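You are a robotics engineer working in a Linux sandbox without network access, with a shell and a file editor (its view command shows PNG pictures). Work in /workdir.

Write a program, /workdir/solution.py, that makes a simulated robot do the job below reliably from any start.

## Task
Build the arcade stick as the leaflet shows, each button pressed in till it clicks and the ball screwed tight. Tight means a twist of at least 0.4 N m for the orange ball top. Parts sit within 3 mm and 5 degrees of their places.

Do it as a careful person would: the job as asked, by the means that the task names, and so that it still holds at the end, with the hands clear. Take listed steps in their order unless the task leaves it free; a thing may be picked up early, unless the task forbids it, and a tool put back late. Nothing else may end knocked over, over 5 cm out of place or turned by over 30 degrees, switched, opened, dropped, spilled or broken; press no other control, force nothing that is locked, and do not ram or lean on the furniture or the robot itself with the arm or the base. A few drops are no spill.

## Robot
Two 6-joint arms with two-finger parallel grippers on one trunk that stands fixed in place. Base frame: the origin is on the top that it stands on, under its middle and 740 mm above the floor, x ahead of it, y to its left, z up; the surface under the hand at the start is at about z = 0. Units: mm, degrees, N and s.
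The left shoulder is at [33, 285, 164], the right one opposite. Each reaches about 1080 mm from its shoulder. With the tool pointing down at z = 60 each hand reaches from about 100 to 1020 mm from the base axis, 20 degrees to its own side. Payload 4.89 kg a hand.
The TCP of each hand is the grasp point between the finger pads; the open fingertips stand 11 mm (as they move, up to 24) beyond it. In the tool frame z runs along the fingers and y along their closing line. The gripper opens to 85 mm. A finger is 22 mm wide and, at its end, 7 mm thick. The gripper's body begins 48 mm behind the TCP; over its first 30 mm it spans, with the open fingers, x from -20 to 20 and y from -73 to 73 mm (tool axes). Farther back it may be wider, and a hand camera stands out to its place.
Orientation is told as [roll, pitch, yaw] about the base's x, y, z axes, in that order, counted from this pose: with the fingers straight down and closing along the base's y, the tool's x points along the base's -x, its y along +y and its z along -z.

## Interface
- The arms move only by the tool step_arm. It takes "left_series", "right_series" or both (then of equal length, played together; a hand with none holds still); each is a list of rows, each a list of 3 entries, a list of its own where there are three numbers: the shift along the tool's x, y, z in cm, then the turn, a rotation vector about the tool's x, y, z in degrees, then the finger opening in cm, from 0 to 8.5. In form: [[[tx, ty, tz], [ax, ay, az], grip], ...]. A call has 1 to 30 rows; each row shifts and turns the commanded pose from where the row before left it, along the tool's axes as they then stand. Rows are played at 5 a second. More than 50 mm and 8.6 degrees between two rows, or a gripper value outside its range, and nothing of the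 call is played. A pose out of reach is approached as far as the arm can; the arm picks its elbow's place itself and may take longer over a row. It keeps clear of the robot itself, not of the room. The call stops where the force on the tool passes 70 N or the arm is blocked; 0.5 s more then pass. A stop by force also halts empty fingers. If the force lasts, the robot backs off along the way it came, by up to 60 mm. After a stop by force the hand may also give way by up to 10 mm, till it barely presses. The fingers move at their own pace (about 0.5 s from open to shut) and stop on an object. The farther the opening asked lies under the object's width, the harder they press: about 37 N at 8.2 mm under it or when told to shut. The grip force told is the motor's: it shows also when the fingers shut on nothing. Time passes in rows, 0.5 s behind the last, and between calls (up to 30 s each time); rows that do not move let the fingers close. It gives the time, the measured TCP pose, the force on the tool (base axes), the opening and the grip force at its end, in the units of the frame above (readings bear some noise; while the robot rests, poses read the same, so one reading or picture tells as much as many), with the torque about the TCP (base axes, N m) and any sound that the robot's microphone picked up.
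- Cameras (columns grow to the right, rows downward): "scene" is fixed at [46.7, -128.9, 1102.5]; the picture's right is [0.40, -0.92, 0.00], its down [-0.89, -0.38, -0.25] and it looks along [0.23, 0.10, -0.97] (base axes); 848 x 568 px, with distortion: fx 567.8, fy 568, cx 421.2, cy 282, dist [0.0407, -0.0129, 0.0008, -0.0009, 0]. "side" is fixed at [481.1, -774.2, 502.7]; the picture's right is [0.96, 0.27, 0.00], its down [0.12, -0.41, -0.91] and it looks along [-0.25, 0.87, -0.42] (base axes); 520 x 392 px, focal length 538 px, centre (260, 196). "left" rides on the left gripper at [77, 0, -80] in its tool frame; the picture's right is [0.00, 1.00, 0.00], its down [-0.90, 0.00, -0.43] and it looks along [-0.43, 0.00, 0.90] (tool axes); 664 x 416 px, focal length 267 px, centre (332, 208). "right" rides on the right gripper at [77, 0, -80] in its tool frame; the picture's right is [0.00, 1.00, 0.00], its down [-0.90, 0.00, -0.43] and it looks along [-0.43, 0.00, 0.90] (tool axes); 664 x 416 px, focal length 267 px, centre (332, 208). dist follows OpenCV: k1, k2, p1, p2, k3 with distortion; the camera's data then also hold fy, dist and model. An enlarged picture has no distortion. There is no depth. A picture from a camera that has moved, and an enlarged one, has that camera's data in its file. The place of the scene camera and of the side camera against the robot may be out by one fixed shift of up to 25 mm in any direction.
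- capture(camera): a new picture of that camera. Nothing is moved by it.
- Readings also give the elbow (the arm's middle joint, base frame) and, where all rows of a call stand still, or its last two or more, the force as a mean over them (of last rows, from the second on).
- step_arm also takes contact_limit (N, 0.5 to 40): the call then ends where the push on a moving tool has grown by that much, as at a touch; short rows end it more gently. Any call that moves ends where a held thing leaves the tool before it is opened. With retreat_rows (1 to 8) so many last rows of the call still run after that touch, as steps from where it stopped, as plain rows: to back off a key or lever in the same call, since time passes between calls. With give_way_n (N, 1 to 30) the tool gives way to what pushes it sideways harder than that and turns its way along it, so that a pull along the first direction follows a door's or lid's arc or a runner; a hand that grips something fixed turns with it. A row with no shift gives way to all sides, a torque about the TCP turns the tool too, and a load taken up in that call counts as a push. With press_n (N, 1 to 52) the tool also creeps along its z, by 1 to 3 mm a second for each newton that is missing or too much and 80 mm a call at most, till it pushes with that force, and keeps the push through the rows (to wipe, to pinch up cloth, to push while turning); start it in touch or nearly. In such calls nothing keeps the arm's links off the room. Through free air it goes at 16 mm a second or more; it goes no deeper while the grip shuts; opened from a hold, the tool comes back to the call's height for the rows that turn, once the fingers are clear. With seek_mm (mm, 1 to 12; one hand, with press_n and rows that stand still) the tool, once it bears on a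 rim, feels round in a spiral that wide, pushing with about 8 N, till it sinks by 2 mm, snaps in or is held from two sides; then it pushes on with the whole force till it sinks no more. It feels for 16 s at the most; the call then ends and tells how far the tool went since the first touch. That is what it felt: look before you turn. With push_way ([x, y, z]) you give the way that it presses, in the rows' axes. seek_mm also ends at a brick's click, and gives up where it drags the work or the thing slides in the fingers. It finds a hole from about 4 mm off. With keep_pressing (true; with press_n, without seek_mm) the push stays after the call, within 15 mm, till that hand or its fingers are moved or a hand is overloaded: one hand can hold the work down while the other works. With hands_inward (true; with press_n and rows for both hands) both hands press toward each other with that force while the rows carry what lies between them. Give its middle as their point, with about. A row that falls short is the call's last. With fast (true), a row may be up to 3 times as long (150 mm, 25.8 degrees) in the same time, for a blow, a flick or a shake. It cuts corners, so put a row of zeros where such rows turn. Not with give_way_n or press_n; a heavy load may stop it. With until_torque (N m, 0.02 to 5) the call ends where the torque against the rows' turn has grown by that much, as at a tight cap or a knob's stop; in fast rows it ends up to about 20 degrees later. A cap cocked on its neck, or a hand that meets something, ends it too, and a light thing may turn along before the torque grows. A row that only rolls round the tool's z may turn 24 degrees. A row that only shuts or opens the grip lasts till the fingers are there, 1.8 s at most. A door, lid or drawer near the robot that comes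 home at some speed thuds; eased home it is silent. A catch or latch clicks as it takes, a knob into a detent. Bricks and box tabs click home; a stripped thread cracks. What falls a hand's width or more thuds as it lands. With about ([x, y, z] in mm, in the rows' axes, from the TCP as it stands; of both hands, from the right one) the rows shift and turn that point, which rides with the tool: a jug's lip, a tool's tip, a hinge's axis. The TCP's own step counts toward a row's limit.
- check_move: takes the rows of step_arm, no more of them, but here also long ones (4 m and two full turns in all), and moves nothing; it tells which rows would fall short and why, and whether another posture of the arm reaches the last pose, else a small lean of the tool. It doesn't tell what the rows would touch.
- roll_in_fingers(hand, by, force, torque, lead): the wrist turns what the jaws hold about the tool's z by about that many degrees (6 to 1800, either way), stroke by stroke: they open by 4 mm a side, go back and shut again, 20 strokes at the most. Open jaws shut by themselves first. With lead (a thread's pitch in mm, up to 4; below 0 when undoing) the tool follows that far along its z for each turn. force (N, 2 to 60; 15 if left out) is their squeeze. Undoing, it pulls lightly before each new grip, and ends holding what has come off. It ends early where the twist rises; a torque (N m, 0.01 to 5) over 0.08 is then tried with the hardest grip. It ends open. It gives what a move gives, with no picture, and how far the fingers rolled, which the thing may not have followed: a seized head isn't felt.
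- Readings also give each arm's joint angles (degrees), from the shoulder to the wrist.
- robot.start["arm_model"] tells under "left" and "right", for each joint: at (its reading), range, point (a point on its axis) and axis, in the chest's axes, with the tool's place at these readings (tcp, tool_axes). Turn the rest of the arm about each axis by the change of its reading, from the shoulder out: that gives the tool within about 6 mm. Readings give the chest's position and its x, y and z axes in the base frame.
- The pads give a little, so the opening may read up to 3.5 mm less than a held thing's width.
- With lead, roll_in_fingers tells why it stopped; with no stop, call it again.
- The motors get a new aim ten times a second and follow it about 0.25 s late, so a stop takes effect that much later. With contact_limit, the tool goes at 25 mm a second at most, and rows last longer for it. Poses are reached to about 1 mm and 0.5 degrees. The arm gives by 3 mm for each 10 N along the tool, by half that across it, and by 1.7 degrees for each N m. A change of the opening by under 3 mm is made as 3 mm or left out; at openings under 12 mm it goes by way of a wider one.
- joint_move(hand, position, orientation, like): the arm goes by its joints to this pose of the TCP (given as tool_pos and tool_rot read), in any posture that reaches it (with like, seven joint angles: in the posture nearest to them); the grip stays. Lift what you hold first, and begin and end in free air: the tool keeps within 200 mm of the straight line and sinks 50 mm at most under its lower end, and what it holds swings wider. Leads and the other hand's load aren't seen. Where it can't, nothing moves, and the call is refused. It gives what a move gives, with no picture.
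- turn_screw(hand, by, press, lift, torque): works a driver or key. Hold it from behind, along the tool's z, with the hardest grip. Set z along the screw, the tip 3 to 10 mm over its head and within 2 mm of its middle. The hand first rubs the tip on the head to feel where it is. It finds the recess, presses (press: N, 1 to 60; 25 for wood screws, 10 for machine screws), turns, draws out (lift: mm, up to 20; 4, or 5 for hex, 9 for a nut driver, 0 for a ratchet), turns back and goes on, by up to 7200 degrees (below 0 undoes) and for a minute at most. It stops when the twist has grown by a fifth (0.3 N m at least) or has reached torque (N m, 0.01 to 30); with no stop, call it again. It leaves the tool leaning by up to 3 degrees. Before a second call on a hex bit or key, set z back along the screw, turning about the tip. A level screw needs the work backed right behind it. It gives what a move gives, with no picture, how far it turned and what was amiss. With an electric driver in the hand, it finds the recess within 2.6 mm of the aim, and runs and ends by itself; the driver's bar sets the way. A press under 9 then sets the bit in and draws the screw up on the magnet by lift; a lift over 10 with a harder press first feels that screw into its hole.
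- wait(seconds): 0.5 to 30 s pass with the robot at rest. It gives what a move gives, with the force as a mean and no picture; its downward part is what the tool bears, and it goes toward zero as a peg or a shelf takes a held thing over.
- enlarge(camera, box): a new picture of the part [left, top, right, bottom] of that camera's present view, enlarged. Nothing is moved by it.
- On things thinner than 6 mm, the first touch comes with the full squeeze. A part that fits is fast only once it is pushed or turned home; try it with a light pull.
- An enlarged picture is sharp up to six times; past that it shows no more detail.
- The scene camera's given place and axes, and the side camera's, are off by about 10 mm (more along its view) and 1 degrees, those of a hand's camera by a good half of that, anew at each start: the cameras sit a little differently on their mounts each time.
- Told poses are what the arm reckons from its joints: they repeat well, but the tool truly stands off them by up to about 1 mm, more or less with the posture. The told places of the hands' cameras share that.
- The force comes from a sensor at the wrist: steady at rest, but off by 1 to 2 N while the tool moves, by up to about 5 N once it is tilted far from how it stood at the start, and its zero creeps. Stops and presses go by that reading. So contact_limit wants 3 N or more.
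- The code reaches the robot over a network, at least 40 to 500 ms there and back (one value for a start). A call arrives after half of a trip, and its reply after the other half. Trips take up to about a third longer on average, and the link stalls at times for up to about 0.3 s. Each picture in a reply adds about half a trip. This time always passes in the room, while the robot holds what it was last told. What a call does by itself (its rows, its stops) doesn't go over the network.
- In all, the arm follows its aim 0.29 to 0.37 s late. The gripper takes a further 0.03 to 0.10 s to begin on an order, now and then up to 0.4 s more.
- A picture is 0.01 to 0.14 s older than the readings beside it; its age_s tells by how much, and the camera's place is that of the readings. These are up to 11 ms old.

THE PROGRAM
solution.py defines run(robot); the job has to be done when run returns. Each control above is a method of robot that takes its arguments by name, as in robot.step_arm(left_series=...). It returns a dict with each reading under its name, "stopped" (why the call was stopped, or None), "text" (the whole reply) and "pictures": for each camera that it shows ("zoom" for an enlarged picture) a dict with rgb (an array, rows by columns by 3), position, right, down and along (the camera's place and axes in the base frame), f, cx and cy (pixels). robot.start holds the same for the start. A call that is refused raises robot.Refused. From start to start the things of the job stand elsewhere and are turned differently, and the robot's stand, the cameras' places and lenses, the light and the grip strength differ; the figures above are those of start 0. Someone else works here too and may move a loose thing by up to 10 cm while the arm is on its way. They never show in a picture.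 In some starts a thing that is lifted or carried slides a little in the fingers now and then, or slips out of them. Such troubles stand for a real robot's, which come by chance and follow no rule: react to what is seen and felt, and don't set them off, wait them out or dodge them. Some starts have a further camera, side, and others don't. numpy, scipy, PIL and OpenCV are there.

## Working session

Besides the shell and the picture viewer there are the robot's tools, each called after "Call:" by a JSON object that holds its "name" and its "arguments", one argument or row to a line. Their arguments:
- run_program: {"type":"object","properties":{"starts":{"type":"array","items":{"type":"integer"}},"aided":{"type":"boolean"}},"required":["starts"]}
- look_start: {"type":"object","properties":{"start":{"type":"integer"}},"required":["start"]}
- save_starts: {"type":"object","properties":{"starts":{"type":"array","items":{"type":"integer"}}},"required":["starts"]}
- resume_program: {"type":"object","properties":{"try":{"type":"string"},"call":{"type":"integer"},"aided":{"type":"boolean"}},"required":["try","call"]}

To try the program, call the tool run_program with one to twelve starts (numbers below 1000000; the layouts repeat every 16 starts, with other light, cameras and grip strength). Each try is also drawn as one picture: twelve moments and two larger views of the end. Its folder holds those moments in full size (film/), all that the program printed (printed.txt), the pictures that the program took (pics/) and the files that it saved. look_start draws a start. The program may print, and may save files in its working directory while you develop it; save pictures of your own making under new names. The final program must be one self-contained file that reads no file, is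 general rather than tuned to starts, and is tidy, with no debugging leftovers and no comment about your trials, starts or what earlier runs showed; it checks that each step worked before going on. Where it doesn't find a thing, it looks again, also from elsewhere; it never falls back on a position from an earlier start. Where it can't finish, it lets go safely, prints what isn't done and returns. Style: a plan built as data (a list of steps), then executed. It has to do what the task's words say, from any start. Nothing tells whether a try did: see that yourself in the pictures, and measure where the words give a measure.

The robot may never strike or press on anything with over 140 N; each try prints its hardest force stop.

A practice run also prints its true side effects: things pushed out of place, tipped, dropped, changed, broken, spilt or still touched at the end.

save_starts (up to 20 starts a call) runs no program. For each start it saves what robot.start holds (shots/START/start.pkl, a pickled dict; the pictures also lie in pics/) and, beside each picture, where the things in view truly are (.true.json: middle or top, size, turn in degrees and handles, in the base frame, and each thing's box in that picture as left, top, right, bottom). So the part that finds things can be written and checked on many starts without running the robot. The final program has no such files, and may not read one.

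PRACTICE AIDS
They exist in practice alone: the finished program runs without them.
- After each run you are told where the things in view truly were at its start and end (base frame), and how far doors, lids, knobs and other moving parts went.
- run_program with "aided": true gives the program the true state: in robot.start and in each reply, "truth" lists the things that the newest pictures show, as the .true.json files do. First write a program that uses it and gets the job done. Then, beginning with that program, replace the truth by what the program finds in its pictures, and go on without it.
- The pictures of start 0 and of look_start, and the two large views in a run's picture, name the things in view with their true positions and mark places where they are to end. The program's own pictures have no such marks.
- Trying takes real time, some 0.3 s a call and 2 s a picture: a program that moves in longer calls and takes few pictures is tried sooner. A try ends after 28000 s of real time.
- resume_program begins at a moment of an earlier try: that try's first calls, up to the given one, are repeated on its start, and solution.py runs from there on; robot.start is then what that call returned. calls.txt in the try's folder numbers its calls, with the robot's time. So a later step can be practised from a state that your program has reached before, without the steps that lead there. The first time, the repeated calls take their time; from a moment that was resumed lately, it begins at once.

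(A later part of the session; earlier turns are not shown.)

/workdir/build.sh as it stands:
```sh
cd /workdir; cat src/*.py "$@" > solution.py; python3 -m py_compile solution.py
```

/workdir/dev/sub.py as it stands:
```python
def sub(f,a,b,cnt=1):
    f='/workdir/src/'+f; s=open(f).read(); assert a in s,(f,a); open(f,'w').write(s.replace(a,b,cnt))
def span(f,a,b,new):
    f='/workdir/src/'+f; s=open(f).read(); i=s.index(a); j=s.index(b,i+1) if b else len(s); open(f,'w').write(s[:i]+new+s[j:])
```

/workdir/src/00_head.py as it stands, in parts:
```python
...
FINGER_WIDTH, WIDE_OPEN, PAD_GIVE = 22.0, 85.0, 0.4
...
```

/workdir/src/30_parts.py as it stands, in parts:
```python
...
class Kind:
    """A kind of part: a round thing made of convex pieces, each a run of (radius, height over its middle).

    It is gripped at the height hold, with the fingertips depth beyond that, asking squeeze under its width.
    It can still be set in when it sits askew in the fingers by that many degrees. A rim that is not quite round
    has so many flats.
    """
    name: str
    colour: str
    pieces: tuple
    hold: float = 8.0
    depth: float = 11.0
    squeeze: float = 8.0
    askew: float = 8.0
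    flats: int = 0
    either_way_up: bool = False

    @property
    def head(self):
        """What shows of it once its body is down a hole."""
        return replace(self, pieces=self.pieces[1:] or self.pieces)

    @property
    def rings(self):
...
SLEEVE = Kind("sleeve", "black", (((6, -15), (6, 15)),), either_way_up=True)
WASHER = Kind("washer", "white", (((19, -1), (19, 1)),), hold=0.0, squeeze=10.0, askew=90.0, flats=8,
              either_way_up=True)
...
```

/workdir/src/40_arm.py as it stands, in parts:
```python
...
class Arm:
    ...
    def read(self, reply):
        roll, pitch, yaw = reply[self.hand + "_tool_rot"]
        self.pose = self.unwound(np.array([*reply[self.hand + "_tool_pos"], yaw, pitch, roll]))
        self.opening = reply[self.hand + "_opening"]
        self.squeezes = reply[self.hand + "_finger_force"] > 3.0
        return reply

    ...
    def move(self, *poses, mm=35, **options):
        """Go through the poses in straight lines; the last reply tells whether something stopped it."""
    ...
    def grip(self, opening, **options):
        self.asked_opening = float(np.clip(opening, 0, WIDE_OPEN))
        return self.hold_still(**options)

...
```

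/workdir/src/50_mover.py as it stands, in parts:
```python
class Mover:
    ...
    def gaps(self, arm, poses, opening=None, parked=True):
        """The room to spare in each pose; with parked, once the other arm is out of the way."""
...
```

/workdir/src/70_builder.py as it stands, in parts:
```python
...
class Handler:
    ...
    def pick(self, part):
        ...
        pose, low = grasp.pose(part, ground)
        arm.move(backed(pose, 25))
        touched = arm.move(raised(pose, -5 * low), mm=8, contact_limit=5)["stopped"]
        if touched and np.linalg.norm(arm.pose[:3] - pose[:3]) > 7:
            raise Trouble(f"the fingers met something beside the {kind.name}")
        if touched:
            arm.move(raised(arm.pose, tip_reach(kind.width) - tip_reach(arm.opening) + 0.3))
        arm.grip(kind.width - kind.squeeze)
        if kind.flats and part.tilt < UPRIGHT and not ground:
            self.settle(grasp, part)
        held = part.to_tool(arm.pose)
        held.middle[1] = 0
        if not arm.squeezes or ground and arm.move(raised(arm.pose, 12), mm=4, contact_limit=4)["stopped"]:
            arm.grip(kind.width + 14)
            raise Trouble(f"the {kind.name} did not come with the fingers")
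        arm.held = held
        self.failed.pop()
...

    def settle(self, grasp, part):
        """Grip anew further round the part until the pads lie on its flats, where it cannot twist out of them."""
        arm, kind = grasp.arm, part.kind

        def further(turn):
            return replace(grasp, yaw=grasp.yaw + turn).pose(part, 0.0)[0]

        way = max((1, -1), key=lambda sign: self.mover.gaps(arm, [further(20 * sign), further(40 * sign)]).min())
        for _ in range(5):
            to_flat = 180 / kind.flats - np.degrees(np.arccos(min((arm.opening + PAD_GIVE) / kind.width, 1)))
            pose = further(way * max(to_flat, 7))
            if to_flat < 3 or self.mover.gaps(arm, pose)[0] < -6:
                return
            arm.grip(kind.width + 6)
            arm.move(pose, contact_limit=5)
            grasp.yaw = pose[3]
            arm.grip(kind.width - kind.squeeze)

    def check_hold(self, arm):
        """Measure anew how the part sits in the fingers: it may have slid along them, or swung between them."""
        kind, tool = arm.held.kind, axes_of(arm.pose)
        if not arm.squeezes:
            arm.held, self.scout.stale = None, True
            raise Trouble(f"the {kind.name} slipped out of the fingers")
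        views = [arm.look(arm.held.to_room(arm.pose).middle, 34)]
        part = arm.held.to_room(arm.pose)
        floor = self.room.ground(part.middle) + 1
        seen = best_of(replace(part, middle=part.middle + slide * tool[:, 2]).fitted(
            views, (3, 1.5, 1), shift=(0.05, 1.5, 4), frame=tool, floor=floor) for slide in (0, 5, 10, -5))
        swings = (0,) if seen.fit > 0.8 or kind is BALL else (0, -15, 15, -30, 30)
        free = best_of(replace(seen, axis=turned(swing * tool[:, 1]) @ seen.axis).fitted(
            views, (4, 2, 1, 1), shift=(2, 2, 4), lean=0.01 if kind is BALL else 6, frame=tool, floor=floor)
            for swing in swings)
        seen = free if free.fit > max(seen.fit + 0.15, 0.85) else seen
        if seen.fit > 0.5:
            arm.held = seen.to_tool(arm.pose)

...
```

Call:
{"name": "run_program", "arguments": {
  "starts": [29,16,3,30],
  "aided": true
}}

```text
start 29: the program ran to its end; ended at 576 s after 456 calls; force stops 0; side effects: none; picture: runs/032_start29/film.png
truly, at the start (base frame, mm): lever sleeve middle [129.0, 170.0, 15.0], turned -96.0 degrees; dust washer middle [249.0, 250.0, 23.0], turned -110.0 degrees; small white button middle [414.0, 192.0, 15.0], turned 25.0 degrees; orange ball top middle [372.0, 259.0, 17.0], turned 18.0 degrees; red arcade button middle [402.0, -183.0, 15.0], turned -39.0 degrees; red arcade button middle [422.0, 39.0, 15.0], turned -175.0 degrees; yellow arcade button middle [232.0, -168.0, 15.0], turned 20.0 degrees; yellow arcade button middle [93.0, -155.0, 15.0], turned 167.0 degrees; blue arcade button middle [418.0, -40.0, 15.0], turned 18.0 degrees; blue arcade button middle [88.0, -19.0, 15.0], turned -15.0 degrees; arcade stick leaflet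 middle [570.0, 17.0, 133.0], turned -90.0 degrees; peg board middle [249.0, 250.0, 13.0], turned -110.0 degrees; keypad leaflet middle [554.0, -560.0, 133.0], turned -90.0 degrees; brass nut middle [325.0, -340.0, 6.0], turned -90.0 degrees; arcade stick case middle [250.0, 35.0, 46.0], turned -90.0 degrees; brass nut middle [325.0, -395.0, 6.0], turned -90.0 degrees
truly, at the end (base frame, mm): lever sleeve middle [129.0, 170.0, 15.0], turned -96.0 degrees; dust washer middle [248.0, 251.0, 23.0], turned -82.0 degrees; small white button middle [414.0, 192.0, 15.0], turned 25.0 degrees; orange ball top middle [372.0, 259.0, 17.0], turned 18.0 degrees; red arcade button middle [402.0, -183.0, 15.0], turned -39.0 degrees; red arcade button middle [422.0, 39.0, 15.0], turned -175.0 degrees; yellow arcade button middle [93.0, -155.0, 15.0], turned 167.0 degrees; blue arcade button middle [418.0, -40.0, 15.0], turned 18.0 degrees; blue arcade button middle [88.0, -19.0, 15.0], turned -15.0 degrees; peg board middle [249.0, 250.0, 13.0], turned -110.0 degrees; arcade stick case middle [250.0, 35.0, 46.0], turned -90.0 degrees; arcade stick leaflet middle [570.0, 17.0, 133.0], turned -90.0 degrees
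29 37.3>5>36.0 37.6>5>37.0 36.3>1>34.6 37.6>1>35.3 35.3>0>35.3 35.3>0>35.3 stopped 37.6>2>35.3 34.6>0>34.6 #7 [ 0.8 -0.4 -2.1] t176 stopped 36.0>3>34.6 37.6>2>35.3 37.3>5>34.6 35.3>0>35.3 36.3>3>34.6 37.0>2>34.6 37.0>1>34.6 36.3>1>34.6 #15 [ 0.  -0.7 -2.9] t180 37.6>1>34.6 37.0>1>34.6 #17 [ 1.3  0.1 -3.9] t164 stopped 37.6>1>35.3 37.6>1>34.6 35.3>0>35.3 37.6>1>35.3 37.3>1>35.3 35.6>4>34.6 35.6>3>35.3 36.3>5>37.6 37.3>1>35.3 37.6>1>35.3 37.6>2>35.3 35.6>3>34.6 #29 [ 0.3  0.  -4.3] t165

start 16: the program ran to its end; ended at 648 s after 452 calls; force stops 0; side effects: none; picture: runs/032_start16/film.png
truly, at the start (base frame, mm): lever sleeve middle [427.0, 174.0, 15.0], turned 111.0 degrees; dust washer middle [297.0, 354.0, 23.0], turned -88.0 degrees; small white button middle [97.0, 116.0, 15.0], turned -126.0 degrees; orange ball top middle [233.0, 444.0, 17.0], turned -169.0 degrees; red arcade button middle [258.0, -115.0, 15.0], turned -64.0 degrees; red arcade button middle [267.0, -196.0, 15.0], turned -107.0 degrees; yellow arcade button middle [381.0, -230.0, 15.0], turned 19.0 degrees; yellow arcade button middle [197.0, -86.0, 15.0], turned 170.0 degrees; blue arcade button middle [425.0, -115.0, 15.0], turned -49.0 degrees; blue arcade button middle [86.0, -138.0, 15.0], turned -104.0 degrees; arcade stick leaflet middle [592.0, 25.0, 133.0], turned -84.0 degrees; arcade stick case middle [300.0, 85.0, 46.0], turned -90.0 degrees; brass nut middle [375.0, -290.0, 6.0], turned -90.0 degrees; brass nut middle [375.0, -345.0, 6.0], turned -90.0 degrees; peg board middle [297.0, 354.0, 13.0], turned -88.0 degrees; keypad leaflet middle [604.0, -510.0, 133.0], turned -90.0 degrees
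truly, at the end (base frame, mm): lever sleeve middle [427.0, 174.0, 15.0], turned 111.0 degrees; dust washer middle [297.0, 353.0, 23.0], turned -58.0 degrees; small white button middle [97.0, 116.0, 15.0], turned -126.0 degrees; orange ball top middle [233.0, 444.0, 17.0], turned -169.0 degrees; red arcade button middle [258.0, -115.0, 15.0], turned -64.0 degrees; red arcade button middle [267.0, -196.0, 15.0], turned -107.0 degrees; yellow arcade button middle [381.0, -230.0, 15.0], turned 19.0 degrees; yellow arcade button middle [197.0, -86.0, 15.0], turned 170.0 degrees; blue arcade button middle [425.0, -115.0, 15.0], turned -49.0 degrees; peg board middle [297.0, 355.0, 13.0], turned -88.0 degrees; arcade stick case middle [300.0, 85.0, 46.0], turned -90.0 degrees; arcade stick leaflet middle [592.0, 25.0, 133.0], turned -84.0 degrees
29 37.6>1>35.3 36.0>1>35.3 #1 [-0.   0.7 -3.1] t180 36.0>5>37.6 36.3>5>37.3 37.3>2>34.6 37.3>2>35.3 37.6>1>34.6 36.0>3>35.3 36.3>3>34.6 37.3>1>35.3 37.3>2>34.6 37.3>1>35.3 36.0>5>37.6 37.6>1>34.6 #13 [-1.3 -0.3 -3.1] t178 35.3>0>35.3 36.3>4>34.6 #15 [-0.2 -0.4 -0.9] t176 37.6>1>35.3 37.0>1>35.3 37.6>1>34.6 37.6>1>35.3 34.6>0>34.6 #20 [-0.  -0.1 -4.6] t180 stopped 37.6>1>34.6 37.3>1>35.3 34.6>0>34.6 35.3>0>35.3 37.0>1>35.3 37.6>4>34.6 #26 [-0.   0.2 -4.9] t180 stopped 37.6>4>35.3 37.6>1>35.3 37.0>2>34.6

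start 3: the program ran to its end; ended at 501 s after 360 calls; force stops 0; side effects: none; picture: runs/032_start3/film.png
truly, at the start (base frame, mm): lever sleeve middle [441.0, 184.0, 15.0], turned -16.0 degrees; dust washer middle [253.0, 250.0, 23.0], turned -89.0 degrees; small white button middle [332.0, 343.0, 15.0], turned -100.0 degrees; orange ball top middle [433.0, 52.0, 17.0], turned -131.0 degrees; red arcade button middle [164.0, 34.0, 15.0], turned -3.0 degrees; red arcade button middle [420.0, -22.0, 15.0], turned -85.0 degrees; yellow arcade button middle [418.0, -180.0, 15.0], turned 74.0 degrees; yellow arcade button middle [338.0, -290.0, 15.0], turned -94.0 degrees; blue arcade button middle [150.0, -261.0, 15.0], turned 42.0 degrees; blue arcade button middle [166.0, -81.0, 15.0], turned -35.0 degrees; arcade stick leaflet middle [579.0, 44.0, 133.0], turned -91.0 degrees; arcade stick case middle [300.0, -15.0, 46.0], turned -90.0 degrees; brass nut middle [375.0, -390.0, 6.0], turned -90.0 degrees; peg board middle [253.0, 250.0, 13.0], turned -89.0 degrees; key switch middle [292.0, -365.0, 13.0], turned -90.0 degrees; brass nut middle [375.0, -445.0, 6.0], turned -90.0 degrees
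truly, at the end (base frame, mm): lever sleeve middle [441.0, 184.0, 15.0], turned -16.0 degrees; dust washer middle [247.0, 156.0, 22.0], turned 102.0 degrees; small white button middle [332.0, 343.0, 15.0], turned -100.0 degrees; orange ball top middle [433.0, 52.0, 17.0], turned -131.0 degrees; red arcade button middle [164.0, 34.0, 15.0], turned -3.0 degrees; red arcade button middle [420.0, -22.0, 15.0], turned -85.0 degrees; yellow arcade button middle [418.0, -180.0, 15.0], turned 74.0 degrees; yellow arcade button middle [338.0, -290.0, 15.0], turned -94.0 degrees; blue arcade button middle [150.0, -261.0, 15.0], turned 42.0 degrees; blue arcade button middle [166.0, -81.0, 15.0], turned -35.0 degrees; peg board middle [252.0, 251.0, 13.0], turned -89.0 degrees; arcade stick case middle [300.0, -15.0, 46.0], turned -90.0 degrees; arcade stick leaflet middle [579.0, 44.0, 133.0], turned -91.0 degrees
27 36.4>3>35.4 37.7>1>35.4 #1 [-0.  -1.2 -2.1] t180 36.7>1>34.7 37.7>1>34.7 35.4>0>35.4 35.4>0>35.4 37.7>1>35.4 #6 [ 1.6 -0.8  0.7] t179 35.4>0>35.4 #7 [ 2.  -0.5 -1.5] t177 35.4>0>35.4 37.7>1>34.7 35.4>0>35.4 36.4>1>35.4 37.7>4>35.4 #12 [-0.5 -0.4 -4.2] t177 35.4>0>35.4 37.7>1>35.4 #14 [-0.  -0.6 -2.1] t180 stopped 37.1>1>34.7 37.7>1>34.7 36.7>1>34.7 37.7>1>35.4 37.7>1>35.4 37.1>1>34.7 37.1>2>35.4 37.7>3>35.4 36.7>2>35.4 36.7>2>34.7 35.4>0>35.4 35.4>0>35.4 #26 [ 2.5 -0.9  0.3] t177 36.7>2>35.4 LOST at 27 z155

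start 30: the program ran to its end; ended at 667 s after 462 calls; force stops 0; side effects: none; picture: runs/032_start30/film.png
truly, at the start (base frame, mm): lever sleeve middle [443.0, 57.0, 15.0], turned -101.0 degrees; dust washer middle [293.0, 283.0, 23.0], turned -102.0 degrees; small white button middle [104.0, 77.0, 15.0], turned 116.0 degrees; orange ball top middle [254.0, 171.0, 17.0], turned -58.0 degrees; red arcade button middle [270.0, -213.0, 15.0], turned 21.0 degrees; red arcade button middle [460.0, 2.0, 15.0], turned 62.0 degrees; yellow arcade button middle [77.0, -266.0, 15.0], turned 143.0 degrees; yellow arcade button middle [439.0, -85.0, 15.0], turned -96.0 degrees; blue arcade button middle [333.0, -258.0, 15.0], turned -7.0 degrees; blue arcade button middle [259.0, -287.0, 15.0], turned 123.0 degrees; arcade stick leaflet middle [611.0, -41.0, 133.0], turned -93.0 degrees; keypad leaflet middle [604.0, -610.0, 133.0], turned -90.0 degrees; arcade stick case middle [300.0, -15.0, 46.0], turned -90.0 degrees; switch plate middle [413.0, -610.0, 17.0], turned -90.0 degrees; board rest middle [375.0, -610.0, 7.0], turned -90.0 degrees; circuit board middle [337.0, -610.0, 24.0], turned -90.0 degrees
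truly, at the end (base frame, mm): lever sleeve middle [443.0, 57.0, 15.0], turned -101.0 degrees; dust washer middle [293.0, 284.0, 23.0], turned -91.0 degrees; small white button middle [104.0, 77.0, 15.0], turned 116.0 degrees; orange ball top middle [254.0, 171.0, 17.0], turned -58.0 degrees; red arcade button middle [270.0, -213.0, 15.0], turned 21.0 degrees; red arcade button middle [460.0, 2.0, 15.0], turned 62.0 degrees; yellow arcade button middle [439.0, -85.0, 15.0], turned -96.0 degrees; blue arcade button middle [333.0, -258.0, 15.0], turned -7.0 degrees; blue arcade button middle [259.0, -287.0, 15.0], turned 123.0 degrees; peg board middle [293.0, 283.0, 13.0], turned -102.0 degrees; arcade stick case middle [300.0, -15.0, 46.0], turned -90.0 degrees
29 37.5>2>35.1 36.7>3>35.1 35.6>4>35.1 36.7>3>35.1 36.7>3>34.8 37.3>2>35.1 37.5>1>35.1 36.7>3>35.1 37.3>5>36.5 34.8>0>34.8 37.5>1>35.1 #10 [ 0.4 -0.2 -3.4] t178 stopped 37.5>2>34.8 #11 [-0.8 -0.8 -5.7] t161 stopped 36.7>3>35.1 37.5>1>34.8 36.5>3>34.8 36.7>3>35.1 35.1>0>35.1 36.7>3>34.8 35.1>0>35.1 35.6>4>35.1 37.5>2>35.1 35.1>0>35.1 36.7>3>34.8 37.5>1>35.1 37.5>1>34.8 stopped 37.5>2>34.8 36.7>1>35.1 35.1>0>35.1 35.9>1>35.1 37.5>1>34.8
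```

```bash
cd /workdir; python3 - <<'E'
exec(open('dev/sub.py').read())
sub('30_parts.py','''A rim that is not quite round
    has so many flats.
''','''A rim that is not quite round
    is uneven.
''')
sub('30_parts.py','    flats: int = 0\n','    uneven: bool = False\n')
sub('30_parts.py','squeeze=10.0, askew=90.0, flats=8,','squeeze=6.0, askew=90.0, uneven=True,')
sub('70_builder.py','if kind.flats and','if kind.uneven and')
span('70_builder.py','    def settle','    def check_hold','''    def settle(self, grasp, part):
        """Grip anew further round the part until the pads span its full width; off that, it may twist out of them."""
        arm, kind = grasp.arm, part.kind

        def further(turn):
            return replace(grasp, yaw=grasp.yaw + turn).pose(part, 0.0)[0]

        way = max((1, -1), key=lambda sign: self.mover.gaps(arm, [further(20 * sign), further(40 * sign)]).min())
        for slack in np.arange(0.25, 0.6, 0.05):
            width = arm.opening + PAD_GIVE
            pose = further(way * np.degrees(np.arccos(np.clip(width / kind.width, 0.92, 1))))
            if width > kind.width - slack or not arm.squeezes or self.mover.gaps(arm, pose)[0] < -6:
                return
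            arm.grip(kind.width + 6)
            arm.move(pose, contact_limit=5)
            grasp.yaw = pose[3]
            arm.grip(kind.width - kind.squeeze)

''')
E
./build.sh dev/spy.py dev/exp_carry.py
```

```text
(no output)
```

Call:
{"name": "run_program", "arguments": {
  "starts": [29,16,3,30],
  "aided": true
}}

```text
start 29: the program ran to its end; ended at 215 s after 175 calls; force stops 0; side effects: none; picture: runs/033_start29/film.png
truly, at the start (base frame, mm): lever sleeve middle [129.0, 170.0, 15.0], turned -96.0 degrees; dust washer middle [249.0, 250.0, 23.0], turned -110.0 degrees; small white button middle [414.0, 192.0, 15.0], turned 25.0 degrees; orange ball top middle [372.0, 259.0, 17.0], turned 18.0 degrees; red arcade button middle [402.0, -183.0, 15.0], turned -39.0 degrees; red arcade button middle [422.0, 39.0, 15.0], turned -175.0 degrees; yellow arcade button middle [232.0, -168.0, 15.0], turned 20.0 degrees; yellow arcade button middle [93.0, -155.0, 15.0], turned 167.0 degrees; blue arcade button middle [418.0, -40.0, 15.0], turned 18.0 degrees; blue arcade button middle [88.0, -19.0, 15.0], turned -15.0 degrees; arcade stick leaflet middle [570.0, 17.0, 133.0], turned -90.0 degrees; peg board middle [249.0, 250.0, 13.0], turned -110.0 degrees; keypad leaflet middle [554.0, -560.0, 133.0], turned -90.0 degrees; brass nut middle [325.0, -340.0, 6.0], turned -90.0 degrees; arcade stick case middle [250.0, 35.0, 46.0], turned -90.0 degrees; brass nut middle [325.0, -395.0, 6.0], turned -90.0 degrees
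truly, at the end (base frame, mm): lever sleeve middle [129.0, 170.0, 15.0], turned -96.0 degrees; dust washer middle [229.0, 203.0, 2.0], turned 125.0 degrees; small white button middle [414.0, 192.0, 15.0], turned 25.0 degrees; orange ball top middle [372.0, 259.0, 17.0], turned 18.0 degrees; red arcade button middle [402.0, -183.0, 15.0], turned -39.0 degrees; red arcade button middle [422.0, 39.0, 15.0], turned -175.0 degrees; yellow arcade button middle [232.0, -168.0, 15.0], turned 20.0 degrees; yellow arcade button middle [93.0, -155.0, 15.0], turned 167.0 degrees; blue arcade button middle [418.0, -40.0, 15.0], turned 18.0 degrees; blue arcade button middle [88.0, -19.0, 15.0], turned -15.0 degrees; peg board middle [249.0, 250.0, 13.0], turned -109.0 degrees; arcade stick case middle [250.0, 35.0, 46.0], turned -90.0 degrees; arcade stick leaflet middle [570.0, 17.0, 133.0], turned -90.0 degrees
11 37.3>1>37.6 37.3>3>37.6 34.6>1>37.6 34.6>1>37.6 37.3>1>37.6 35.3>1>37.6 stopped 37.6>0>37.6 34.6>1>37.6 #7 [-0.  -0.3 -2.7] t180 37.3>1>37.6 37.6>0>37.6 36.3>1>37.6 34.6>1>37.6 LOST at 11 z156

start 16: the program ran to its end; ended at 538 s after 380 calls; force stops 0; side effects: none; picture: runs/033_start16/film.png
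truly, at the start (base frame, mm): lever sleeve middle [427.0, 174.0, 15.0], turned 111.0 degrees; dust washer middle [297.0, 354.0, 23.0], turned -88.0 degrees; small white button middle [97.0, 116.0, 15.0], turned -126.0 degrees; orange ball top middle [233.0, 444.0, 17.0], turned -169.0 degrees; red arcade button middle [258.0, -115.0, 15.0], turned -64.0 degrees; red arcade button middle [267.0, -196.0, 15.0], turned -107.0 degrees; yellow arcade button middle [381.0, -230.0, 15.0], turned 19.0 degrees; yellow arcade button middle [197.0, -86.0, 15.0], turned 170.0 degrees; blue arcade button middle [425.0, -115.0, 15.0], turned -49.0 degrees; blue arcade button middle [86.0, -138.0, 15.0], turned -104.0 degrees; arcade stick leaflet middle [592.0, 25.0, 133.0], turned -84.0 degrees; arcade stick case middle [300.0, 85.0, 46.0], turned -90.0 degrees; brass nut middle [375.0, -290.0, 6.0], turned -90.0 degrees; brass nut middle [375.0, -345.0, 6.0], turned -90.0 degrees; peg board middle [297.0, 354.0, 13.0], turned -88.0 degrees; keypad leaflet middle [604.0, -510.0, 133.0], turned -90.0 degrees
truly, at the end (base frame, mm): lever sleeve middle [427.0, 174.0, 15.0], turned 111.0 degrees; dust washer middle [298.0, 355.0, 23.0], turned -67.0 degrees; small white button middle [97.0, 116.0, 15.0], turned -126.0 degrees; orange ball top middle [233.0, 444.0, 17.0], turned -169.0 degrees; red arcade button middle [258.0, -115.0, 15.0], turned -64.0 degrees; red arcade button middle [267.0, -196.0, 15.0], turned -107.0 degrees; yellow arcade button middle [381.0, -230.0, 15.0], turned 19.0 degrees; yellow arcade button middle [197.0, -86.0, 15.0], turned 170.0 degrees; blue arcade button middle [425.0, -115.0, 15.0], turned -49.0 degrees; peg board middle [297.0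, 354.0, 13.0], turned -88.0 degrees; arcade stick case middle [300.0, 85.0, 46.0], turned -90.0 degrees; arcade stick leaflet middle [592.0, 25.0, 133.0], turned -84.0 degrees
29 37.6>0>37.6 36.0>2>37.6 36.3>1>37.6 37.6>0>37.6 34.6>1>37.6 36.0>2>37.6 37.0>1>37.6 36.3>1>37.6 35.3>1>37.6 37.6>0>37.6 36.3>2>37.6 36.0>1>37.6 37.3>3>37.6 36.3>1>37.6 37.3>2>37.6 34.6>1>37.6 37.3>2>37.3 37.0>2>37.6 37.6>0>37.6 35.3>1>37.6 37.6>0>37.6 36.3>2>37.6 34.6>1>37.6 37.6>0>37.6 37.6>0>37.6 37.0>1>37.6 35.3>1>37.6 34.6>1>37.6 stopped 35.3>1>37.6 37.6>0>37.6

start 3: the program ran to its end; ended at 486 s after 369 calls; force stops 0; side effects: none; picture: runs/033_start3/film.png
truly, at the start (base frame, mm): lever sleeve middle [441.0, 184.0, 15.0], turned -16.0 degrees; dust washer middle [253.0, 250.0, 23.0], turned -89.0 degrees; small white button middle [332.0, 343.0, 15.0], turned -100.0 degrees; orange ball top middle [433.0, 52.0, 17.0], turned -131.0 degrees; red arcade button middle [164.0, 34.0, 15.0], turned -3.0 degrees; red arcade button middle [420.0, -22.0, 15.0], turned -85.0 degrees; yellow arcade button middle [418.0, -180.0, 15.0], turned 74.0 degrees; yellow arcade button middle [338.0, -290.0, 15.0], turned -94.0 degrees; blue arcade button middle [150.0, -261.0, 15.0], turned 42.0 degrees; blue arcade button middle [166.0, -81.0, 15.0], turned -35.0 degrees; arcade stick leaflet middle [579.0, 44.0, 133.0], turned -91.0 degrees; arcade stick case middle [300.0, -15.0, 46.0], turned -90.0 degrees; brass nut middle [375.0, -390.0, 6.0], turned -90.0 degrees; peg board middle [253.0, 250.0, 13.0], turned -89.0 degrees; key switch middle [292.0, -365.0, 13.0], turned -90.0 degrees; brass nut middle [375.0, -445.0, 6.0], turned -90.0 degrees
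truly, at the end (base frame, mm): lever sleeve middle [441.0, 184.0, 15.0], turned -16.0 degrees; dust washer middle [254.0, 250.0, 23.0], turned -103.0 degrees; small white button middle [332.0, 343.0, 15.0], turned -100.0 degrees; orange ball top middle [433.0, 52.0, 17.0], turned -131.0 degrees; red arcade button middle [164.0, 34.0, 15.0], turned -3.0 degrees; red arcade button middle [420.0, -22.0, 15.0], turned -85.0 degrees; yellow arcade button middle [418.0, -180.0, 15.0], turned 74.0 degrees; yellow arcade button middle [338.0, -290.0, 15.0], turned -94.0 degrees; blue arcade button middle [150.0, -261.0, 15.0], turned 42.0 degrees; blue arcade button middle [166.0, -81.0, 15.0], turned -35.0 degrees; peg board middle [253.0, 250.0, 13.0], turned -89.0 degrees; arcade stick case middle [300.0, -15.0, 46.0], turned -90.0 degrees; arcade stick leaflet middle [579.0, 44.0, 133.0], turned -91.0 degrees
29 37.7>0>37.7 34.7>1>37.7 37.1>2>37.7 34.7>1>37.7 37.7>0>37.7 37.7>0>37.7 34.7>1>37.7 37.7>0>37.7 36.7>2>37.7 37.1>2>37.7 36.0>2>37.7 37.1>1>37.7 37.7>0>37.7 35.4>1>37.7 37.7>0>37.7 37.1>2>37.7 37.7>0>37.7 34.7>1>37.7 36.4>1>37.7 35.4>1>37.7 34.7>1>37.7 37.7>0>37.7 37.1>2>37.7 36.7>1>37.7 36.4>1>37.7 34.7>1>37.7 36.4>2>37.7 37.7>0>37.7 37.7>0>37.7 36.7>1>37.7

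start 30: the program ran to its end; ended at 525 s after 366 calls; force stops 0; side effects: none; picture: runs/033_start30/film.png
truly, at the start (base frame, mm): lever sleeve middle [443.0, 57.0, 15.0], turned -101.0 degrees; dust washer middle [293.0, 283.0, 23.0], turned -102.0 degrees; small white button middle [104.0, 77.0, 15.0], turned 116.0 degrees; orange ball top middle [254.0, 171.0, 17.0], turned -58.0 degrees; red arcade button middle [270.0, -213.0, 15.0], turned 21.0 degrees; red arcade button middle [460.0, 2.0, 15.0], turned 62.0 degrees; yellow arcade button middle [77.0, -266.0, 15.0], turned 143.0 degrees; yellow arcade button middle [439.0, -85.0, 15.0], turned -96.0 degrees; blue arcade button middle [333.0, -258.0, 15.0], turned -7.0 degrees; blue arcade button middle [259.0, -287.0, 15.0], turned 123.0 degrees; arcade stick leaflet middle [611.0, -41.0, 133.0], turned -93.0 degrees; keypad leaflet middle [604.0, -610.0, 133.0], turned -90.0 degrees; arcade stick case middle [300.0, -15.0, 46.0], turned -90.0 degrees; switch plate middle [413.0, -610.0, 17.0], turned -90.0 degrees; board rest middle [375.0, -610.0, 7.0], turned -90.0 degrees; circuit board middle [337.0, -610.0, 24.0], turned -90.0 degrees
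truly, at the end (base frame, mm): lever sleeve middle [443.0, 57.0, 15.0], turned -101.0 degrees; dust washer middle [293.0, 282.0, 23.0], turned -76.0 degrees; small white button middle [104.0, 77.0, 15.0], turned 116.0 degrees; orange ball top middle [254.0, 171.0, 17.0], turned -58.0 degrees; red arcade button middle [270.0, -213.0, 15.0], turned 21.0 degrees; red arcade button middle [460.0, 2.0, 15.0], turned 62.0 degrees; yellow arcade button middle [439.0, -85.0, 15.0], turned -96.0 degrees; blue arcade button middle [333.0, -258.0, 15.0], turned -7.0 degrees; blue arcade button middle [259.0, -287.0, 15.0], turned 123.0 degrees; peg board middle [293.0, 283.0, 13.0], turned -102.0 degrees; arcade stick case middle [300.0, -15.0, 46.0], turned -90.0 degrees; arcade stick leaflet middle [611.0, -41.0, 133.0], turned -93.0 degrees
29 37.5>0>37.5 36.5>2>37.5 37.5>0>37.5 stopped 36.5>1>37.5 37.5>0>37.5 35.1>1>37.5 37.5>0>37.5 35.1>1>37.5 35.9>1>37.5 37.5>0>37.5 stopped 37.3>1>37.5 stopped 35.6>1>37.5 stopped 35.9>2>37.5 37.3>1>37.5 36.5>2>37.5 stopped 34.8>1>37.5 #15 [-0.7  0.5 -1.8] t177 37.5>0>37.5 36.7>1>37.5 35.1>1>37.5 35.6>1>37.5 37.5>0>37.5 35.6>1>37.5 37.5>0>37.5 34.8>1>37.5 35.1>1>37.5 36.7>2>37.5 37.3>1>37.5 34.8>1>37.5 35.1>1>37.5 #28 [-0.  -0.2 -2. ] t180 37.3>1>37.5 stopped
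```

```bash
cd /workdir && ls && cat build.sh && wc -l src/*
```

```text
__pycache__
build.sh
dev
lg.sh
mont.py
pics
pr.sh
runs
shots
show_truth.py
solution.py
src
st.sh
start0
sum.sh
cd /workdir; cat src/*.py "$@" > solution.py; python3 -m py_compile solution.py
   26 src/00_head.py
  115 src/10_geometry.py
  179 src/20_view.py
  126 src/25_case.py
  243 src/30_parts.py
  147 src/40_arm.py
   77 src/45_room.py
   71 src/50_mover.py
  183 src/60_scout.py
  375 src/70_builder.py
   26 src/80_plan.py
 1568 total
```

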